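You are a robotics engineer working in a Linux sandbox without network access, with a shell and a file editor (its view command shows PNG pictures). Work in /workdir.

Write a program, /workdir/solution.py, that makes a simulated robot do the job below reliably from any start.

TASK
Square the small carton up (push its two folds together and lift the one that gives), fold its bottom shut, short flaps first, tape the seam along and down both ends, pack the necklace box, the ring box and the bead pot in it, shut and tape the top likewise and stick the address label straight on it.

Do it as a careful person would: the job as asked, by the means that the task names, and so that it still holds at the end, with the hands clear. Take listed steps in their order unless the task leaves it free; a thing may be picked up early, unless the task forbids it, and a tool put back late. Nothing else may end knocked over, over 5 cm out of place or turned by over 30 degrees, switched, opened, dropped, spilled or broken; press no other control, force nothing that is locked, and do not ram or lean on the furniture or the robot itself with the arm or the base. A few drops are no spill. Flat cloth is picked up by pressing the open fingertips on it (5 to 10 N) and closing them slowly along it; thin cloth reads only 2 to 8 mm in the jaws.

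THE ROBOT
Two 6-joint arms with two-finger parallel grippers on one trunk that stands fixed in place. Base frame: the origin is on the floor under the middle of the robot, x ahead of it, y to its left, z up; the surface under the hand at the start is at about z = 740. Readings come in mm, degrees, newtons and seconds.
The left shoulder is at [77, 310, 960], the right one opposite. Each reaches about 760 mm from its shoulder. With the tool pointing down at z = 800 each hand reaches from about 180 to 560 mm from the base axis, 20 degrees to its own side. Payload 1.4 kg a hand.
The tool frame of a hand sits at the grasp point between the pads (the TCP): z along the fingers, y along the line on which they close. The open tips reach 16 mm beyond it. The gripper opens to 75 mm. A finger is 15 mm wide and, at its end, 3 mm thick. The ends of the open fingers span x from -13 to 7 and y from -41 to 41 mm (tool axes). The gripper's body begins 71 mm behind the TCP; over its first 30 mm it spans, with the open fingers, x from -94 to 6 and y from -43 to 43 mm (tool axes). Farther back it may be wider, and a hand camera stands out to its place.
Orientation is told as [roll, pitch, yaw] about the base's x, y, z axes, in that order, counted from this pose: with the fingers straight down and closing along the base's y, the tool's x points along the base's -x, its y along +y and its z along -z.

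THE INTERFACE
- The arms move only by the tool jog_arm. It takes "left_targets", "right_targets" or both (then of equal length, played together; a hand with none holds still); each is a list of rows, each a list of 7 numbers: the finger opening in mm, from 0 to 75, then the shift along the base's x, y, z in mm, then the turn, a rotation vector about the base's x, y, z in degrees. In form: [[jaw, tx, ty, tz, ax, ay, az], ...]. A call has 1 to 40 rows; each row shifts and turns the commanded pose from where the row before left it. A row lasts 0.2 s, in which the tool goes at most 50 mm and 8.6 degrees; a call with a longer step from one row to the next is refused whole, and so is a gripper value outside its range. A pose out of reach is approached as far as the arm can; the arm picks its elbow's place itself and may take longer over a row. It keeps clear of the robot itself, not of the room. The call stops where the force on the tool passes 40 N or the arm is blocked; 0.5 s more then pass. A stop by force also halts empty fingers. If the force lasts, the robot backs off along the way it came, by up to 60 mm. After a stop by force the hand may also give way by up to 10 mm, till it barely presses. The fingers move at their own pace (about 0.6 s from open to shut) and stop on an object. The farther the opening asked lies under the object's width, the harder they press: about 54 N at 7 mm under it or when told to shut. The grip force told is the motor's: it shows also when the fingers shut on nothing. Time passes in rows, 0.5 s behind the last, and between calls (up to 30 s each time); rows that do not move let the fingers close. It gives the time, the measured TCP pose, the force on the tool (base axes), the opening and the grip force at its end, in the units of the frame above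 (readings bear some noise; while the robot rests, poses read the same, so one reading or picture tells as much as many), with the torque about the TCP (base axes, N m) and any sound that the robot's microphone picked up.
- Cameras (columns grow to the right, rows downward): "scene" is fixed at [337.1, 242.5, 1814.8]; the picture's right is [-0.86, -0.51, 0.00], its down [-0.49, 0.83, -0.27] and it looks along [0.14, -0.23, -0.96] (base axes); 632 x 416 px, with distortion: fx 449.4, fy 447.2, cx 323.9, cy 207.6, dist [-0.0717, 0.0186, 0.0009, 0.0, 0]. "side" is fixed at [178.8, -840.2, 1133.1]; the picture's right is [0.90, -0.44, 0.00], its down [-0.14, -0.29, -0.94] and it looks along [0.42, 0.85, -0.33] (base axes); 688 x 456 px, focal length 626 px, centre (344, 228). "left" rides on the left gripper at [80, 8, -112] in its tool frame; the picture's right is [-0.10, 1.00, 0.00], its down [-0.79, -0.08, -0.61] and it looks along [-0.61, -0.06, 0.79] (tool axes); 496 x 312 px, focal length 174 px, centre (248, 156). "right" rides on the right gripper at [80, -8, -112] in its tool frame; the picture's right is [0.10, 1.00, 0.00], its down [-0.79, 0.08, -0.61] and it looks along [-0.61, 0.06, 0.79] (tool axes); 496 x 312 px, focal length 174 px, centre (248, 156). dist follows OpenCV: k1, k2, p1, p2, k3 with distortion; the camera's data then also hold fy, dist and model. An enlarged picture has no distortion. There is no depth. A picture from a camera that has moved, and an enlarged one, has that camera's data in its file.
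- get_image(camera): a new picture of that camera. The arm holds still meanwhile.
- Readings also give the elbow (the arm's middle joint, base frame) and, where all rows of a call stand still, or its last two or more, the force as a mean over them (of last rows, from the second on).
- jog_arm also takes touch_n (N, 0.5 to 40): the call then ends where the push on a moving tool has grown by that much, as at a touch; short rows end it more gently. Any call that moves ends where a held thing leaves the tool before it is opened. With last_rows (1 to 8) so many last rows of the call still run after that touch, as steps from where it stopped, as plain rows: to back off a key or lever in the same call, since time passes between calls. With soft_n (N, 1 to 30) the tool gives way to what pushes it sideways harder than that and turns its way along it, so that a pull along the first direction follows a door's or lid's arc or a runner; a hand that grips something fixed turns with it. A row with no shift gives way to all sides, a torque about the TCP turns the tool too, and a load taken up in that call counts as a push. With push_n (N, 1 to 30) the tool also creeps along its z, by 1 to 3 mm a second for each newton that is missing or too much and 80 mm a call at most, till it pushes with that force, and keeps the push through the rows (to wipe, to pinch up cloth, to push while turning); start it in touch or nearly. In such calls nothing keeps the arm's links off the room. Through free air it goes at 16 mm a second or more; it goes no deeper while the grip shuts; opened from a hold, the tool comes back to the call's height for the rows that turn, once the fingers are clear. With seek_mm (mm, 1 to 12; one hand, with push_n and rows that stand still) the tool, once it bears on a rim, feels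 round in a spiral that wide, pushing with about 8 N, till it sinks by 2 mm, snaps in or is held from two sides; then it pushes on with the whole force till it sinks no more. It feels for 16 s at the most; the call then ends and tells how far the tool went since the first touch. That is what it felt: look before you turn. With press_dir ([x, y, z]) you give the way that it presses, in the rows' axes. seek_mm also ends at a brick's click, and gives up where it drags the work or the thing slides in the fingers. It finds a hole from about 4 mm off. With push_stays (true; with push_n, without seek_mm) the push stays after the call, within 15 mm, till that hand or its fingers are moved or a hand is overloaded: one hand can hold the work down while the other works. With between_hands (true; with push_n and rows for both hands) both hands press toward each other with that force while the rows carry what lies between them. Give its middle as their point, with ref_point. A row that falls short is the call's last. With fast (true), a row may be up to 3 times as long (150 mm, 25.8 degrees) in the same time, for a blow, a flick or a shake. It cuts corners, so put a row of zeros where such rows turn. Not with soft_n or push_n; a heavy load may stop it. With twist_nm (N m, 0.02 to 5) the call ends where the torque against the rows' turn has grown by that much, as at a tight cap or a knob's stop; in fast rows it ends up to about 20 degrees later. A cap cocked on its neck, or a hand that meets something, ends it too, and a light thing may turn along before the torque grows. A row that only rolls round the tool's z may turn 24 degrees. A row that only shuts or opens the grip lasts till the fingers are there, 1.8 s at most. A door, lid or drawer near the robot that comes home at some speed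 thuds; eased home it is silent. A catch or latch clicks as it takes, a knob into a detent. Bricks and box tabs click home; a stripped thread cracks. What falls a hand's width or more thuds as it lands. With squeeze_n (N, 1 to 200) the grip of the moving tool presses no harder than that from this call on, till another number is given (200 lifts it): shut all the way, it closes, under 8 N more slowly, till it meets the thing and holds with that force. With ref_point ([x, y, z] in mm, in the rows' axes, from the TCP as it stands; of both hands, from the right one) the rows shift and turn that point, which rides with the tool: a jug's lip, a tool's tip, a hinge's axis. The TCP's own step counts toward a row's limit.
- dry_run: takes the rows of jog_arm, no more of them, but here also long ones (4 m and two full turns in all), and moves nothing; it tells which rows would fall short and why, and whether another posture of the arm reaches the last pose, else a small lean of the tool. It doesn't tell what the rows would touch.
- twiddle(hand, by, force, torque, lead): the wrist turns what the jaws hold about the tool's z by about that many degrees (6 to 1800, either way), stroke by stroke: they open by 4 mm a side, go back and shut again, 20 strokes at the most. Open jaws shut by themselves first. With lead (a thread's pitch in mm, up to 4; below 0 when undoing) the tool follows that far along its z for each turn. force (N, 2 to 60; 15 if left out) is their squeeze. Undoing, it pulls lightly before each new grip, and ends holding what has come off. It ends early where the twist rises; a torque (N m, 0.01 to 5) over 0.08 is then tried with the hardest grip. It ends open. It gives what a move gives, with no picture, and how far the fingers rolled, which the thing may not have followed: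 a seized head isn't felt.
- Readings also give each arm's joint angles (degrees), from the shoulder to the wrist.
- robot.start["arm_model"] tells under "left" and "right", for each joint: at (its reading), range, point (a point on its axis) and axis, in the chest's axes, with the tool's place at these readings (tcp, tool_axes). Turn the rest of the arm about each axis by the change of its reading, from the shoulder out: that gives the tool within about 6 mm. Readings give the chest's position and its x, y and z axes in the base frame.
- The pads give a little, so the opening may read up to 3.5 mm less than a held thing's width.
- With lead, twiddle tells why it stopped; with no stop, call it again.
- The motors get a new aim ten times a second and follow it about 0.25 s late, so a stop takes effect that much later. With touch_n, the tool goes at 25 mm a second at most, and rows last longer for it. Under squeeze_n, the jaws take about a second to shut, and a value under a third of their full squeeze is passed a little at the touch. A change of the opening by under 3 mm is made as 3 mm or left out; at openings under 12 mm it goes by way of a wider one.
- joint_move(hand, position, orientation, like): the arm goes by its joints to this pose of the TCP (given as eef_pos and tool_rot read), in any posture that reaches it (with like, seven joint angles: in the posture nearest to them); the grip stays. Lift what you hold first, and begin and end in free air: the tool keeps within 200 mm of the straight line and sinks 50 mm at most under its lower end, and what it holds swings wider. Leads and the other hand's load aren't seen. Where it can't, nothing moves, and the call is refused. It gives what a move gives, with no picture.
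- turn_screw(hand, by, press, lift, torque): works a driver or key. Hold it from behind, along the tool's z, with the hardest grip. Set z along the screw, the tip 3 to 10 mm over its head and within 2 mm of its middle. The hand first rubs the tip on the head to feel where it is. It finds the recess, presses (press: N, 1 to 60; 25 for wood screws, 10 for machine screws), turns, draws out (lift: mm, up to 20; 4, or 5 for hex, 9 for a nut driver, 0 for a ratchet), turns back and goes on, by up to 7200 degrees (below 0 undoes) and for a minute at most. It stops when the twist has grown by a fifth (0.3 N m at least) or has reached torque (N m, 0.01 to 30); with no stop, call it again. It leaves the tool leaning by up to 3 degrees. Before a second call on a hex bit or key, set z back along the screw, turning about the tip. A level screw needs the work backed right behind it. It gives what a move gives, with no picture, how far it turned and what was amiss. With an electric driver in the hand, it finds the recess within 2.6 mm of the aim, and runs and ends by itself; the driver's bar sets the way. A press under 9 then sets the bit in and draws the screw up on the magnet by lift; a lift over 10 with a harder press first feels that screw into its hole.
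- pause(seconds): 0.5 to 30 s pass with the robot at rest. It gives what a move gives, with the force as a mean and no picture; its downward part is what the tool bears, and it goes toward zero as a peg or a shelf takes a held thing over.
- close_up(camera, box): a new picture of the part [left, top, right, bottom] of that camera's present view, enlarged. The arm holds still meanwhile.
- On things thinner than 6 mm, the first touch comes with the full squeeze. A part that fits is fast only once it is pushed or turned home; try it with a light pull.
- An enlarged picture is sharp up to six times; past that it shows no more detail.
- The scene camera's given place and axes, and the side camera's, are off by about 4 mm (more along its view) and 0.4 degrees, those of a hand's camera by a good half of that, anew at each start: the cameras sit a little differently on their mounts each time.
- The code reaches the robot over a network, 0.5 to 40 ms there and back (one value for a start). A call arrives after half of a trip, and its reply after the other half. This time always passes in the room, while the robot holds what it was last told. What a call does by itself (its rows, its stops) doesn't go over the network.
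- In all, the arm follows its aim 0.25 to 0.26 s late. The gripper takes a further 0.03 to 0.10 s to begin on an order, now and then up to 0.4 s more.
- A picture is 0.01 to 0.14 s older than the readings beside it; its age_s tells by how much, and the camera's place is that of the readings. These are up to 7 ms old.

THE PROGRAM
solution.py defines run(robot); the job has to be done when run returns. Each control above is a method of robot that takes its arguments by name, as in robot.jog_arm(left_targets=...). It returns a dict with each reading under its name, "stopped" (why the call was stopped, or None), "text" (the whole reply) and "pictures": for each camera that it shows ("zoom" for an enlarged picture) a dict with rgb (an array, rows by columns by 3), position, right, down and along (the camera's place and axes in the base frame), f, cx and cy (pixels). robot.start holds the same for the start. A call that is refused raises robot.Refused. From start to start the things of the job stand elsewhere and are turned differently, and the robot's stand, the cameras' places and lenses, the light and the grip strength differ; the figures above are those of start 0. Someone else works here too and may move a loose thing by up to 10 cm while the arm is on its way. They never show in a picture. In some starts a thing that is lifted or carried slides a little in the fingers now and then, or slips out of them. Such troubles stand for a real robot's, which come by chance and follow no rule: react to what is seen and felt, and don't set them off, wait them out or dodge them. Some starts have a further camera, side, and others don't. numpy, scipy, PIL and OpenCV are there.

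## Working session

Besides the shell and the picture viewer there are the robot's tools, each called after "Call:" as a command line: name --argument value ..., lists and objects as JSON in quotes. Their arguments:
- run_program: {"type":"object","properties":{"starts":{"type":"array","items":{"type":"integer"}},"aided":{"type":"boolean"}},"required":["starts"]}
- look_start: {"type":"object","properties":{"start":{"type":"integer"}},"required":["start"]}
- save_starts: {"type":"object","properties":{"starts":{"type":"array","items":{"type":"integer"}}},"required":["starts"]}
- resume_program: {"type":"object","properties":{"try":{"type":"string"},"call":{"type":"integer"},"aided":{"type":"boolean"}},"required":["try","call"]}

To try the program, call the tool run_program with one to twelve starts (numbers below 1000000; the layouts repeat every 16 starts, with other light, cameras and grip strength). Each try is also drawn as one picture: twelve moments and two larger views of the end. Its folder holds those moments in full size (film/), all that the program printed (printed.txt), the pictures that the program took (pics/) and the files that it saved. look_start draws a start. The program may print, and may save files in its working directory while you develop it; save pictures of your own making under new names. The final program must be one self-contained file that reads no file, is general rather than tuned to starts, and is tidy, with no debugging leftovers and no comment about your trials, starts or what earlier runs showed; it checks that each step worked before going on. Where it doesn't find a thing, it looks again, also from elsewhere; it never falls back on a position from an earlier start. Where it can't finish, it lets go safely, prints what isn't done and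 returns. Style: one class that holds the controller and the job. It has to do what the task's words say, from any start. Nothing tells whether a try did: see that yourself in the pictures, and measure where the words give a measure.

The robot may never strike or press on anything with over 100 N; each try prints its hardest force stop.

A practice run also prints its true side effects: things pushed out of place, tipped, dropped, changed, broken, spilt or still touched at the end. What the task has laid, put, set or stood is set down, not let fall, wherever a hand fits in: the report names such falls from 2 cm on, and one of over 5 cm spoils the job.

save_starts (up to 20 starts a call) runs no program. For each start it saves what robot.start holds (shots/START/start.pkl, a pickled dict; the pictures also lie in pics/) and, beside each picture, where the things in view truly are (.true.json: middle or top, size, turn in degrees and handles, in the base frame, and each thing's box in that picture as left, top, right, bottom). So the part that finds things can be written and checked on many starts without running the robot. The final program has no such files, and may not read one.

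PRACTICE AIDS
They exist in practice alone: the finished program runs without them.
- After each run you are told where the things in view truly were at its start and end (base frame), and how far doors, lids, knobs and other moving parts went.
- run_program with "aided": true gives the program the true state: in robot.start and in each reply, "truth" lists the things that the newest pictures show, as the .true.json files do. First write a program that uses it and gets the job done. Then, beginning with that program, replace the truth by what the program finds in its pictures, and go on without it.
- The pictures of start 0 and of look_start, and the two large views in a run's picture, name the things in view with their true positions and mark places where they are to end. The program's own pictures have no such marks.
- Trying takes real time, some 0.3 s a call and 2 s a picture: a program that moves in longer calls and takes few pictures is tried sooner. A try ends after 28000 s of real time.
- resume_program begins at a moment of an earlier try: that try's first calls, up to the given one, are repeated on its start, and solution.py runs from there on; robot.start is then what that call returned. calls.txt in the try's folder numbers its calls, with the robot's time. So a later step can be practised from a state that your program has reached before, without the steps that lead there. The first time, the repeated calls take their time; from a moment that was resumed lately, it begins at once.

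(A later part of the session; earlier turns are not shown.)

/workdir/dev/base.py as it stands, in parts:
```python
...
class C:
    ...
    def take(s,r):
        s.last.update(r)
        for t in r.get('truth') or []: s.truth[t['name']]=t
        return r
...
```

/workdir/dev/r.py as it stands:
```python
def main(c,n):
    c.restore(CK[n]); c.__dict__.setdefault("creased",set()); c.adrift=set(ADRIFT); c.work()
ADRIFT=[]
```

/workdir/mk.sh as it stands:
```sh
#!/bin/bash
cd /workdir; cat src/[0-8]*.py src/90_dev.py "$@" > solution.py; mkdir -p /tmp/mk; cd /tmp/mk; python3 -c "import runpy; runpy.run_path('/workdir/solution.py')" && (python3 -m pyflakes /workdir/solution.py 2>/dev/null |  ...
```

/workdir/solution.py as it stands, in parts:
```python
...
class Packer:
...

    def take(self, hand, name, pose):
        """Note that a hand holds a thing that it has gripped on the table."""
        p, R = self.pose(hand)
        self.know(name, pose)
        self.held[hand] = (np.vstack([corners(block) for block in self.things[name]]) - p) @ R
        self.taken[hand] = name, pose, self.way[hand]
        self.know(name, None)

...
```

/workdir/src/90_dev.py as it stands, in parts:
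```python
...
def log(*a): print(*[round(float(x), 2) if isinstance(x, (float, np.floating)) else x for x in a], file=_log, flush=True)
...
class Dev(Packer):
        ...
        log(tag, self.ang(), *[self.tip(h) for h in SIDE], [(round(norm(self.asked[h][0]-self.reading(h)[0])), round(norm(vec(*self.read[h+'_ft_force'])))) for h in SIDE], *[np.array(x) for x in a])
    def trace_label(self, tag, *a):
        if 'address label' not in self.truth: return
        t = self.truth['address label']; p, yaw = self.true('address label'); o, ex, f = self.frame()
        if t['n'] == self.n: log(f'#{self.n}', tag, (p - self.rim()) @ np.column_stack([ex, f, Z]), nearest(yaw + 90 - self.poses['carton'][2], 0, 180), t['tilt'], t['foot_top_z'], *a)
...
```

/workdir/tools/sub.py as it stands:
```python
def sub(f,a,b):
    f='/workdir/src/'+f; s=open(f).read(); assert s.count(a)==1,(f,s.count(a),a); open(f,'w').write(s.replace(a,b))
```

```bash
cd /workdir && cat > /tmp/ed.py <<'EOF'
exec(open('/workdir/tools/sub.py').read())
sub('90_dev.py','''    def trace_label(self''','''    def take(self, hand, name, pose):
        super().take(hand, name, pose); log(f'      t#{self.n} took', name, self.read[hand + '_width'], self.read[hand + '_grip_force'])
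    def trace_label(self''')
EOF
python3 /tmp/ed.py; cat > dev/a.py <<'EOF'
CK={'92':'153_92_349'}
STOP[0]='roll the'
EOF
./mk.sh dev/r.py dev/a.py; sed -n '/^STEP #349/,/^STEP #384/p' runs/153_start92/log.txt | cut -c1-330; sed -n 360,368p runs/153_start92/calls.txt | tr '\n' ';'
```

```text
built
STEP #349 711s tape the bottom
seen tape gun [ 458.7 -556.7   41.2    0.     0. ] 0.02
seen tape gun [ 458.6 -557.7   41.5    0.     0. ] 0.01
      t#in hand [ 0.6 -2.6  1.4  0.2 -0.9  2.2] 0.01 [-1.3 -4.7 -4.2]
confirm 0
   !#366 stopped in row 25 (left hand): the arm was blocked (hand on something outside); the commanded pose is now the measured one
TROUBLE #366 an arm was stopped (stopped in row 25 (left hand): the arm was blocked (hand on something outside); the commanded pose is now the measured one) ['tape:1814', 'tape_seam:1775', 'go:589', 'move:2097', 'move:586', 'play:612']
      t#in hand [-1.5 -0.9  1.2 -0.1  0.2 -1. ] 0.01 [ 1.6  4.4 -0.7]
   m#383 0.07 [ 432 -104  -39    0    3   85   85   38   38    0]  wall None bot None None None None top None None None None
moved tape gun [ 468.4 -559.5   43.4    0.     0. ] 0.09
STEP #384 780s tape the bottom
360 731.5 s jog_arm;361 738.7 s jog_arm;362 738.8 s get_image;363 740.1 s jog_arm;364 740.9 s jog_arm;365 740.9 s close_up;366 747.1 s jog_arm;367 749.4 s jog_arm;368 750.9 s jog_arm;
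```

Call:
resume_program --try "153_start92" --call 349 --aided true

```text
start 92: the program ran to its end; ended at 927 s after 132 calls; force stops 0; side effects: none; picture: runs/156_start92/film.png
truly, at the start (base frame, mm): necklace box middle [336.0, 152.0, 753.0], turned 171.0 degrees; small carton inside top [393.0, -50.0, 813.0], turned -106.0 degrees; ring box middle [367.0, 334.0, 758.0], turned 117.0 degrees; bead pot middle [475.0, 218.0, 767.0], turned -163.0 degrees; address label middle [570.0, 131.0, 815.0], turned -81.0 degrees; small carton back bottom flap middle [313.0, -173.0, 751.0], turned to 0.0 degrees (shut 90.0, open 0.0); small carton right bottom flap middle [309.0, -203.0, 744.0], turned to -0.0 degrees (shut 90.0, open 0.0); small carton front bottom flap middle [353.0, -38.0, 742.0], turned to 0.0 degrees (shut 90.0, open 0.0); small carton back wall middle [396.0, -197.0, 751.0], turned to 178.0 degrees (shut 90.0, open 0.0); small carton left bottom flap middle [365.0, -11.0, 748.0], turned to 0.0 degrees (shut 90.0, open 0.0); small carton right wall middle [388.0, -226.0, 744.0], turned to 2.0 degrees (shut 90.0, open 0.0); small carton left wall middle [444.0, -34.0, 748.0], turned to 2.0 degrees (shut 90.0, open 0.0); small carton back top flap middle [479.0, -221.0, 751.0], turned to 0.0 degrees (shut 90.0, open 0.0); small carton right top flap middle [467.0, -249.0, 744.0], turned to -0.0 degrees (shut 90.0, open 0.0); small carton front top flap middle [519.0, -87.0, 742.0], turned to 0.0 degrees (shut 90.0, open 0.0); small carton left top flap middle [523.0, -57.0, 748.0], turned to 0.0 degrees (shut 90.0, open 0.0)
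truly, at the end (base frame, mm): small carton middle [381.0, -162.0, 861.0], turned -39.0 degrees; necklace box middle [336.0, 152.0, 753.0], turned 171.0 degrees; small carton inside top [426.0, -106.0, 906.0], turned -39.0 degrees; ring box middle [367.0, 334.0, 758.0], turned 117.0 degrees; bead pot middle [475.0, 218.0, 767.0], turned -163.0 degrees; address label middle [570.0, 131.0, 815.0], turned -81.0 degrees; red tape gun middle [469.0, -567.0, 769.0], turned 42.0 degrees; small carton front bottom flap middle [403.0, -134.0, 912.0], turned to 90.3 degrees (shut 90.0, open 0.0)
truly, parts that move: small carton back bottom flap turns from 90 (shut) to 0 (open) degrees: 0 at the start, -27.5 to 90.3 on the way, 90.3 at the end; small carton right bottom flap turns from 90 (shut) to 0 (open) degrees: -0 at the start, -0 to 124.6 on the way, 90 at the end; small carton front bottom flap turns from 90 (shut) to 0 (open) degrees: 0 at the start, -1.1 to 90.3 on the way, 90.3 at the end; small carton back wall turns from 90 (shut) to 0 (open) degrees: 178 at the start, 45 to 178 on the way, 90.3 at the end; small carton left bottom flap turns from 90 (shut) to 0 (open) degrees: 0 at the start, 0 to 134.5 on the way, 90 at the end; small carton right wall turns from 90 (shut) to 0 (open) degrees: 2 at the start, 2 to 135 on the way, 89.7 at the end; small carton left wall turns from 90 (shut) to 0 (open) degrees: 2 at the start, 2 to 135 on the way, 89.7 at the end; small carton back top flap turns from 90 (shut) to 0 (open) degrees: 0 at the start, 0 to 1.4 on the way, 0.6 at the end
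trouble: an arm was stopped (stopped in row 25 (left hand): the arm was blocked (hand on something outside); the commanded pose is now the measured one)
```

```bash
cd /workdir && grep -v 'heard: rip$' runs/156_start92/log.txt | grep -v 'in hand' | cut -c1-200 | head -70
```

```text
STEP #349 711s tape the bottom
seen tape gun [ 459.3 -557.5   41.3    0.     0. ] 0.02
seen tape gun [ 458.4 -557.6   41.5    0.     0. ] 0.01
      t#360 took tape gun 21.8 53.1
confirm 0
   !#367 stopped in row 25 (left hand): the arm was blocked (hand on something outside); the commanded pose is now the measured one
TROUBLE #367 an arm was stopped (stopped in row 25 (left hand): the arm was blocked (hand on something outside); the commanded pose is now the measured one) ['tape:1814', 'tape_seam:1775', 'go:589', '
   m#384 0.07 [ 432 -103  -38    0    3   85   85   38   38    0]  wall 89.5 bot 87 87 46 46 top -1 1 1 1
STEP #385 780s tape the bottom
seen tape gun [ 464.5 -563.5   42.1    0.     0. ] 0.02
seen tape gun [ 463.2 -562.5   42.2    0.     0. ] 0.02
seen tape gun [ 463.7 -563.1   42.3    0.     0. ] 0.01
      t#398 took tape gun 21.8 53.1
confirm 0
      t#407 [135. -46.  92.] -1.3 [139.4   3.3 -44.6] F [-1.3 -1.4 -1.4]
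      t#409 [122. -46.  92.] -1.6 [130.1   0.8 -42.5] F [-2.  -0.5  0.6]
      t#411 [115.5 -46.   92. ] -2.1 [129.7   1.2 -42.1] F [-1.8  0.6 -1.5]
      t#413 [115.5 -46.   92.   -5. ] -2.9 [124.    1.9 -42.6] F [-2.7  1.5  1.6]
      t#415 [115.5 -18.   90.   -5.   -1. ] -3.9 [124.4   2.6 -13.9] F [-4.5  0.4  0.7]
      t#417 [124.4 -11.   88.   -3.5  -1. ] -4.9 [126.4   2.4  -6.3] F [-2.2 -0.2 -0.3]
      t#419 [124.4  -5.   88.   -3.   -1. ] -5.9 [124.1   2.7   3. ] F [-1.6  0.5 -1.5]
      t#421 [124.4   0.   88.   -2.5  -1. ] -7.4 [117.2   3.7   9.1] F [-1.8  0.5 -0.9]
      t#423 [124.4   4.   88.   -2.5  -1. ] -8.2 [111.6   2.   12.4] F [-1.7 -0.2 -3.3]
      t#425 [124.4   8.   88.   -2.5  -1. ] -6.5 [96.  -4.4 12. ] F [-0.3  0.7  0.5]
      t#427 [96. 12. 88. -1.  4.] 0.9 [83.2 -2.1 11.3] F [-1.8  0.1 -6.2]
      t#429 [60. 12. 88. -1.  8.] 0.9 [55.4 -0.2 10.6] F [-1.6 -0.2 -9.5]
   !#433 heard: rip, rip
      t#433 [30. 12. 79. -1.  9.] 0.4 [20.7  1.4 12. ] F [ -1.7   0.4 -10.5]
      t#435 [ 0. 12. 70. -1.  9.] -0.9 [-5.5  3.2 13.9] F [-0.1  0.9 -8.8]
   !#437 heard: rip, rip
      t#437 [-30.  12.  59.  -1.   9.] -2.6 [-34.8   4.4  15.1] F [ -1.1  -1.2 -11.2]
      t#439 [-55.  12.  50.  -1.   9.] -3.9 [-59.2   3.3  16.2] F [ -1.2  -1.1 -10.2]
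   !#441 heard: rip, rip
      t#441 [-74.  12.  36.  -1.   7.] -4.7 [-78.2   1.8  18.1] F [-1.8  0.9 -8.1]
      t#443 [-82.  12.  36.  -1.   6.] -5.0 [-83.8   0.8  18.2] F [-1.1  1.3 -7. ]
      t#445 [-87.  12.  36.  -1.   6.] -5.4 [-87.2   0.9  18.3] F [-1.6 -0.2 -7.2]
      t#447 [-92.  12.  36.  -1.   6.] -6.1 [-113.3    1.8   -4.5] F [-0.4  0.7 -1.1]
      t#449 [-115.5  -12.    36.     1.5    1. ] 1.8 [-107.8   -4.5  -11.7] F [-0.1  0.2 -1. ]
      t#451 [-115.5  -14.    36.     6.5    1. ] 4.7 [-103.2   -7.1  -12.1] F [ 3.5  0.4 -1.6]
      t#453 [-115.5  -29.    38.     6.5    1. ] 5.8 [-102.8   -2.9  -21.7] F [ 4.7 -0.2 -0.9]
      t#455 [-115.5  -44.    42.     6.5    1. ] 6.3 [-102.5   -1.1  -40.4] F [ 6.2 -0.2 -0.7]
   !#457 heard: snap
      t#457 [-115.5  -44.    55.     5.     1. ] 6.1 [-102.1    0.4  -43.2] F [ 5.7 -0.4 -0.1]
      t#459 [-115.5  -44.    55. ] 2.6 [-116.     8.9  -42.8] F [-0.5 -0.9  0.7]
      t#461 [-145.  -44.   55.] 0.4 [-145.1    5.5  -41.4] F [-0.1  1.3 -0.5]
   m#472 0.02 [ 432 -103  -39    0    2   90   90   90   90    0]  wall 89.7 bot 90 90 90 90 top -1 1 2 1
tape [20 17 17 18 19 19 19 19 19 20 18 20 20 20 20 19 19 21 20 20 20 20 20 21 20]
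tape [23 22 23 24 23 22 23 24]
tape [17 16 16 15 15 14 14 15]
   m#480 0.03 [ 433 -104  -39    0    1   90   90   90   90    0]  wall 89.7 bot 90 90 90 90 top -1 1 2 1
STEP #481 926s slide the carton to where it can roll the carton over
END cpu 13.43
```

```bash
cd /workdir; ls; wc -l src/*; cat mk.sh; cat lg.sh
```

```text
__pycache__
ck
dev
last.sh
lg.sh
log.txt
mk.sh
old
pics
pics.sh
res.sh
runs
shots
skews.pkl
solution.py
src
src_137
src_143
src_150
start0
tools
view
   216 src/00_head.py
   104 src/05_sight.py
   164 src/06_things.py
   248 src/10_motion.py
   273 src/20_look.py
   118 src/30_goods.py
   144 src/40_square.py
   230 src/50_carton.py
    79 src/55_pack.py
   259 src/60_tape.py
   114 src/70_label.py
   113 src/80_job.py
   119 src/90_dev.py
  2181 total
#!/bin/bash
cd /workdir; cat src/[0-8]*.py src/90_dev.py "$@" > solution.py; mkdir -p /tmp/mk; cd /tmp/mk; python3 -c "import runpy; runpy.run_path('/workdir/solution.py')" && (python3 -m pyflakes /workdir/solution.py 2>/dev/null | grep -i undefined; echo built)
#!/bin/bash
# lg.sh run [exclude-regex]
cd /workdir; for r in runs/$1_start*; do echo "== $r"; grep -v 't#' $r/log.txt | grep -vE "^confirm [0-9]{1,2}$|heard: rip$|${2:-^zzz}" | awk '/IK#/{if(!(($1) in s)){s[$1]=1;print};next}{print}' | cut -c1-190; done
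```

```bash
cd /workdir; cat src/00_head.py src/05_sight.py
```

```text
"""Squares a carton up, shuts and tapes its bottom, packs it, shuts and tapes its top and labels it.

Units are mm, degrees and newtons, in the robot's base frame as the scene camera sees it.
"""
import re
from collections import Counter, namedtuple
from functools import partial
from itertools import product

import cv2
import numpy as np
from scipy.optimize import least_squares
from scipy.spatial.transform import Rotation

X, Y, Z = np.eye(3)
NONE = np.zeros(3)
TABLE = 740.0
DOWN = np.diag([-1.0, 1.0, -1.0])           # tool axes with the fingers straight down
TIP = np.array([0.0, 0.0, 16.0])            # the fingertips in the tool's frame
TIPS = np.array(list(product((-8, 7), (-3, 3), (16,))), float)     # their corners, when they are shut
NIB = np.array([-8.0, -37.5, 16.0])         # the corner of an open finger that catches the flat carton's fold
LENS = np.array([80.0, 0.0, -112.0])        # a hand's camera in the tool's frame
SIDE = {"left": 1, "right": -1}
OTHER = {"left": "right", "right": "left"}

# The arms: link lengths, joint ranges and joint stiffness (N m / rad).
UPPER, FORE, LINK = 264.0, np.hypot(245, 60), 74.0
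BEND = np.degrees(np.arctan2(60, 245))
HAND = np.array([44.0, 0.0, 166.3])
RANGE = np.array([[-148, 173], [-88, 118], [2, 175], [-88, 88], [2, 178], [-118, 118]], float)
STIFF = np.array([80.0, 80.0, 80.0, 10.0, 10.0, 10.0])
LAG = 105.0         # how far a command may lie beyond the tool without the arm's being taken for blocked
# How far an arm may differ from its readings: six joint zeros, its base's place and its camera's place.
SKEW_SPREAD = np.array([0.7, 0.4, 0.5, 2.5, 1.5, 3.0, 15, 12, 4, 2.5, 2.5, 2.5])

# Where a hand is wanted: TCP, tool axes, opening, and the force and the torque about the TCP that it exerts.
Way = namedtuple("Way", "p R jaw force torque")
# A block: its middle, its axes and half of its size.
Block = namedtuple("Block", "p R half")
# A picture: the camera, three colour maps (logarithms, 0 on the table top) and where the robot hides nothing.
View = namedtuple("View", "p R f centre red yellow light free")

TRUNK = Block(np.zeros(3), np.eye(3), np.array([182.0, 600, 892]))          # what the robot keeps its hands out of
BULK = np.array([(0, 0, 16), *product((6, -94), (-43, 43), (-71, -101)), *product((-14, -74), (-30, 30), (-195,)),
                 *product((80,), (-15, 15), (-112,))], float)               # the hand's outermost points


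class Trouble(Exception):
    """A step has failed."""


# -------------------------------------------------------------------- geometry

def vec(*values):
    return np.array(values, float)


def norm(v):
    return np.linalg.norm(v, axis=-1)


def unit(v):
    return v / norm(v)


def sin(degrees):
    return np.sin(np.radians(degrees))


def cos(degrees):
    return np.cos(np.radians(degrees))


def heading(v):
    return np.degrees(np.arctan2(v[1], v[0]))


def level(degrees):
    """The level direction with this heading."""
    return vec(cos(degrees), sin(degrees), 0)


def nearest(angle, to, period=360):
    return to + (angle - to + period / 2) % period - period / 2


def turn(axis, degrees=1.0):
    """The matrix of a turn about an axis, or of a rotation vector in degrees."""
    return cv2.Rodrigues(np.radians(np.asarray(axis, float) * degrees))[0]


def turn_vector(R):
    return np.degrees(Rotation.from_matrix(R).as_rotvec())


def axes(z, x):
    """Tool axes with the fingers along z and the camera's side towards x."""
    z = unit(z)
    x = unit(x - z * (x @ z))
    return np.column_stack([x, np.cross(z, x), z])


def grid(xs, ys, zs):
    return np.array(list(product(xs, ys, zs)), float)


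def grown(points, by):
    return (points[:, None] + grid(*[(-by, by)] * 3)).reshape(-1, 3)


def corners(block, grow=0.0):
    return block.p + (grid(*[(-1, 1)] * 3) * (block.half + grow)) @ block.R.T


def around(points, yaw):
    """The upright block, turned by yaw, that holds some points."""
    R = turn(Z, yaw)
    low, high = (points @ R).min(axis=0), (points @ R).max(axis=0)
    return Block(R @ (low + high) / 2, R, (high - low) / 2)


def outside(points, block):
    """How far the nearest of some points lies outside a block (below 0: inside)."""
    beyond = np.abs((points - block.p) @ block.R) - block.half
    return (norm(np.maximum(beyond, 0)) + np.minimum(beyond.max(axis=1), 0)).min()


# -------------------------------------------------------------------- the arms

def joints_for(hand, p, R):
    """The joint angles for a tool pose."""
    side = SIDE[hand]
    wrist = p - R @ HAND - vec(60, 300 * side, 960)
    swing = heading(wrist)
    local = turn(Z, -swing) @ R
    pitch = np.degrees(np.arctan2(-local[2, 2], local[0, 2]))
    yaw = np.degrees(np.arcsin(np.clip(local[1, 2], -1, 1)))
    rest = (turn(Y, pitch) @ turn(Z, yaw)).T @ local
    roll = np.degrees(np.arctan2(rest[2, 1], rest[1, 1]))
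    out, up = np.hypot(*wrist[:2]) - 20 - LINK * cos(pitch), wrist[2] + LINK * sin(pitch)
    elbow = np.degrees(np.arccos(np.clip((out ** 2 + up ** 2 - UPPER ** 2 - FORE ** 2) / (2 * UPPER * FORE), -1, 1)))
    shoulder = np.degrees(np.arctan2(out, up) - np.arctan2(FORE * sin(elbow), UPPER + FORE * cos(elbow)))
    return vec(-side * swing, shoulder, elbow + BEND, pitch - (shoulder + elbow + BEND - 90), 90 + side * yaw, -side * roll)


def chain(hand, q):
    """Points on the six joints' axes, those axes, the TCP and the tool axes at some joint angles."""
    side = SIDE[hand]
    base, R1 = vec(60, 300 * side, 960), turn(Z, -side * q[0])
    shoulder = base + R1 @ vec(20, 0, 0)
    elbow = shoulder + R1 @ turn(Y, q[1]) @ vec(0, 0, UPPER)
    R3 = R1 @ turn(Y, q[1] + q[2] - 90)
    fourth = elbow + R3 @ vec(245, 0, 60)
    R4 = R3 @ turn(Y, q[3])
    wrist = fourth + R4 @ vec(LINK, 0, 0)
    R = R4 @ turn(Z, side * (q[4] - 90)) @ turn(X, -side * q[5]) @ turn(Y, 90)
    points = np.array([base, shoulder, elbow, fourth, wrist, wrist])
    hinges = np.array([-side * Z, R1[:, 1], R1[:, 1], R1[:, 1], side * R4[:, 2], -side * R[:, 2]])
    return points, hinges, wrist + R @ HAND, R


def leeway(hand, q):
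    """About how many degrees a posture keeps from the joints' ends, a stretched elbow and the robot's trunk."""
    points, _, p, R = chain(hand, q)
    trunk = min(outside(p + BULK @ R.T, TRUNK), outside(points[3:5], TRUNK) - 30)
    return min((q - RANGE[:, 0]).min(), (RANGE[:, 1] - q).min(), (q[2] - BEND - 12) / 2, trunk / 2.5)


def spine(hand, q):
    """Points along the middle of an arm, from the shoulder into the hand."""
    points, _, p, R = chain(hand, q)
    knots = [*points[1:5], p + R @ vec(0, 0, -86)]
    return np.vstack([np.linspace(a, b, count) for a, b, count in zip(knots, knots[1:], (8, 12, 4, 5))])


def hand_parts(jaw):
    """The fingers, the gripper's body, its motor and the camera as convex parts in the tool's frame."""
    sections = ((-8, 16, 3), (-25, -5, 7), (-60, -35, 15), (-100, -52, 24), (-94, -71, 24))
    fingers = [np.vstack([grid((7, x / 2, x), (s * jaw / 2, s * (jaw / 2 + thick)), (z,)) for x, z, thick in sections])
               for s in (1, -1)]
    return fingers + [grid(range(-94, 7, 20), (-43, -14, 14, 43), (-71, -101)), grid((-14, -74), (-30, 30), (-130, -166, -195)),
                      grid((10, 40, 68, 92), (-20, 20), (-100, -124))]


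def wrist_motor(hand, p, R):
    """Points of the motor that stands out from the wrist at a tool pose."""
    wrist = p - R @ HAND
    aside = level(heading(wrist - vec(60, 300 * SIDE[hand], 0)) + 90)
    out = unit(np.cross(R[:, 2], aside))
    return wrist + grid((50, 100), (-27, 27), (-27, 27)) @ np.array([out, aside, np.cross(out, aside)])


def touch(point, R, jaw=0.0, push=NONE, at=TIP):
    """The way that brings the tool's point `at` to a point and pushes there."""
    lever = R @ at
    return Way(point - lever, R, jaw, np.asarray(push, float), np.cross(lever, push) / 1000)


def grasp_axes(side, tilt=0.0, lean=0.0):
    """Tool axes for a grip from above with the camera on a side; a tilt takes the hand away from that side."""
    R = axes(-Z, side)
    return turn(R[:, 0], lean) @ turn(R[:, 1], tilt) @ R


def carried(way, pose, goal):
    """The way that goes along with a thing from one pose on the table to another."""
    T = turn(Z, goal[2] - pose[2])
    return way._replace(p=vec(*goal[:2], 0) + T @ (way.p - vec(*pose[:2], 0)), R=T @ way.R)


def between(a, b, share):
    R = turn(turn_vector(b.R @ a.R.T), share) @ a.R
    return Way(a.p + (b.p - a.p) * share, R, b.jaw, a.force + (b.force - a.force) * share,
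               a.torque + (b.torque - a.torque) * share)


# -------------------------------------------------------------------- pictures

def project(view, points):
    local = (points - view.p) @ view.R
    return local[..., :2] / np.maximum(local[..., 2:], 5) * view.f + view.centre


def on_level(view, pixel, z=TABLE):
    """The point at a height that a pixel shows."""
    ray = view.R @ vec(*(pixel - view.centre) / view.f, 1)
    return view.p + ray * (z - view.p[2]) / ray[2]


def nudged(view, change):
    """The same picture, as taken by a camera that is shifted and turned."""
    return view._replace(p=view.p + change[:3], R=turn(change[3:]) @ view.R)


def sample(view, image, points):
    """The values of an image at a sheet of points in the room."""
    where = (project(view, points) - 0.5).astype(np.float32)
    return cv2.remap(image.astype(np.float32), where[..., 0], where[..., 1], cv2.INTER_LINEAR)


def silhouette(view, parts, window=None, fine=1, shades=None):
    """The share of each pixel that convex parts cover; the window is (left, top, columns, rows, pixel size).

    Parts with shades are layers that hide each other, and the first of them is flat."""
    left, top, columns, rows, size = window or (0, 0, *view.light.shape[::-1], 1)
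    canvas = np.zeros((rows * fine, columns * fine), np.uint8)
    layers = list(zip(parts, shades or [1] * len(parts)))
    if shades and np.linalg.det(parts[0][:3] - view.p) < 0:
        layers.reverse()
    for part, shade in layers:
        points = np.clip((project(view, part) - (left, top)) * fine / size - 0.5, -8000, 8000)
        cv2.fillConvexPoly(canvas, cv2.convexHull(np.round(points * 16).astype(np.int32)), 255 * shade, cv2.LINE_8, 4)
    return cv2.resize(canvas, (columns, rows), interpolation=cv2.INTER_AREA).astype(np.float32) / 255


def search(sight, shape, guess, yaws, region, shades=None):
    """The pose, within a region of the table, at which a shape covers a mask best."""
    view, mask, known = sight
    rows, columns = np.array(mask.shape) // 2
    evidence = cv2.resize((mask * known + 0.3 * ~known).astype(np.float32), (columns, rows), interpolation=cv2.INTER_AREA)
    allowed = silhouette(view, region, (0, 0, columns, rows, 2)) > 0
    anchor = project(view, vec(*guess[:2], TABLE))
    best = (-np.inf, guess)
    for yaw in yaws:
        parts = shape([*guess[:2], yaw, *guess[3:]])
        radius = min(int(np.abs(project(view, np.vstack(parts)) - anchor).max() / 2) + 5, columns)
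        cover = silhouette(view, parts, (*(anchor - 2 * radius - 1), 2 * radius + 1, 2 * radius + 1, 2), 1, shades)
        rim = cv2.dilate(cover, np.ones((7, 7))) - cover
        score = cv2.filter2D(evidence, -1, cover / (cover.sum() + 1) - 0.5 * rim / (rim.sum() + 1), borderType=cv2.BORDER_CONSTANT)
        _, top, _, pixel = cv2.minMaxLoc(np.where(allowed, score, -1))
        if top > best[0]:
            best = (top, [*on_level(view, 2 * vec(*pixel) + 1)[:2], yaw, *guess[3:]])
    return vec(*best[1])


def fit(sights, shape, guess, spread, blurs=(7, 4, 2, 1, 1), moved=lambda view, x: view, shades=None):
    """Fit the silhouette of shape(x) to masks; a sight is a view, a mask and where that mask can be trusted.

    Those numbers of x that have no spread are kept. Gives x, its information matrix, and the share of the silhouette that is wrong
    or could not be seen."""
    guess, spread = np.array(guess, float), np.maximum(np.pad(spread, (0, len(guess) - len(spread))), 1e-6)
    crops = []
    for view, mask, known in sights:
        points = project(view, np.vstack(shape(guess)))
        extent = np.ptp(points, axis=0).max()
        low = np.maximum(points.min(axis=0) - 0.25 * extent - 6, 0).astype(int)
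        high = np.minimum(points.max(axis=0) + 0.25 * extent + 6, mask.shape[::-1]).astype(int)
        size = max(1, round((high - low).max() / 220))
        columns, rows = (high - low) // size
        if min(columns, rows) > 8:
            cut = np.s_[low[1]:low[1] + rows * size, low[0]:low[0] + columns * size]
            crops.append((view, (*low, columns, rows, size), *(
                cv2.resize(image[cut].astype(np.float32), (columns, rows), interpolation=cv2.INTER_AREA)
                for image in (mask * known, known))))
    if not crops:
        return guess, np.diag(spread ** -2), 1.0

    def misfit(x, blur):
        parts = shape(x)
        return np.concatenate([
            cv2.GaussianBlur(silhouette(moved(view, x), parts, window, 4, shades) * known - mask, (0, 0), blur)
            [::blur, ::blur].ravel() for view, window, mask, known in crops]) * blur ** 1.5

    x, free = guess.copy(), spread > 1e-5
    for blur in blurs:
        for _ in range(3):
            miss, steps = misfit(x, blur), spread * 0.02 * (blur + 1)
            slopes = np.column_stack([misfit(x + step, blur) - misfit(x - step, blur) if step.max() > 1e-5 else 0 * miss
                                      for step in np.diag(steps)]) / (2 * steps)
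            information = slopes.T @ slopes + np.diag(spread ** -2)
            x -= free * np.linalg.solve(information, slopes.T @ miss + (x - guess) / spread ** 2)
    wrong = seen = whole = 0.0
    for view, window, mask, known in crops:
        cover = silhouette(moved(view, x), shape(x), window, 4, shades)
        close = cv2.blur(cover, (max(window[2:4]) // 10,) * 2) + cover > 0.01
        wrong += np.abs(cover * known - mask)[close].sum()
        seen, whole = seen + (cover * known).sum(), whole + cover.sum()
    return x, information, wrong / seen if seen > 0.3 * whole > 0 else 1.0
```

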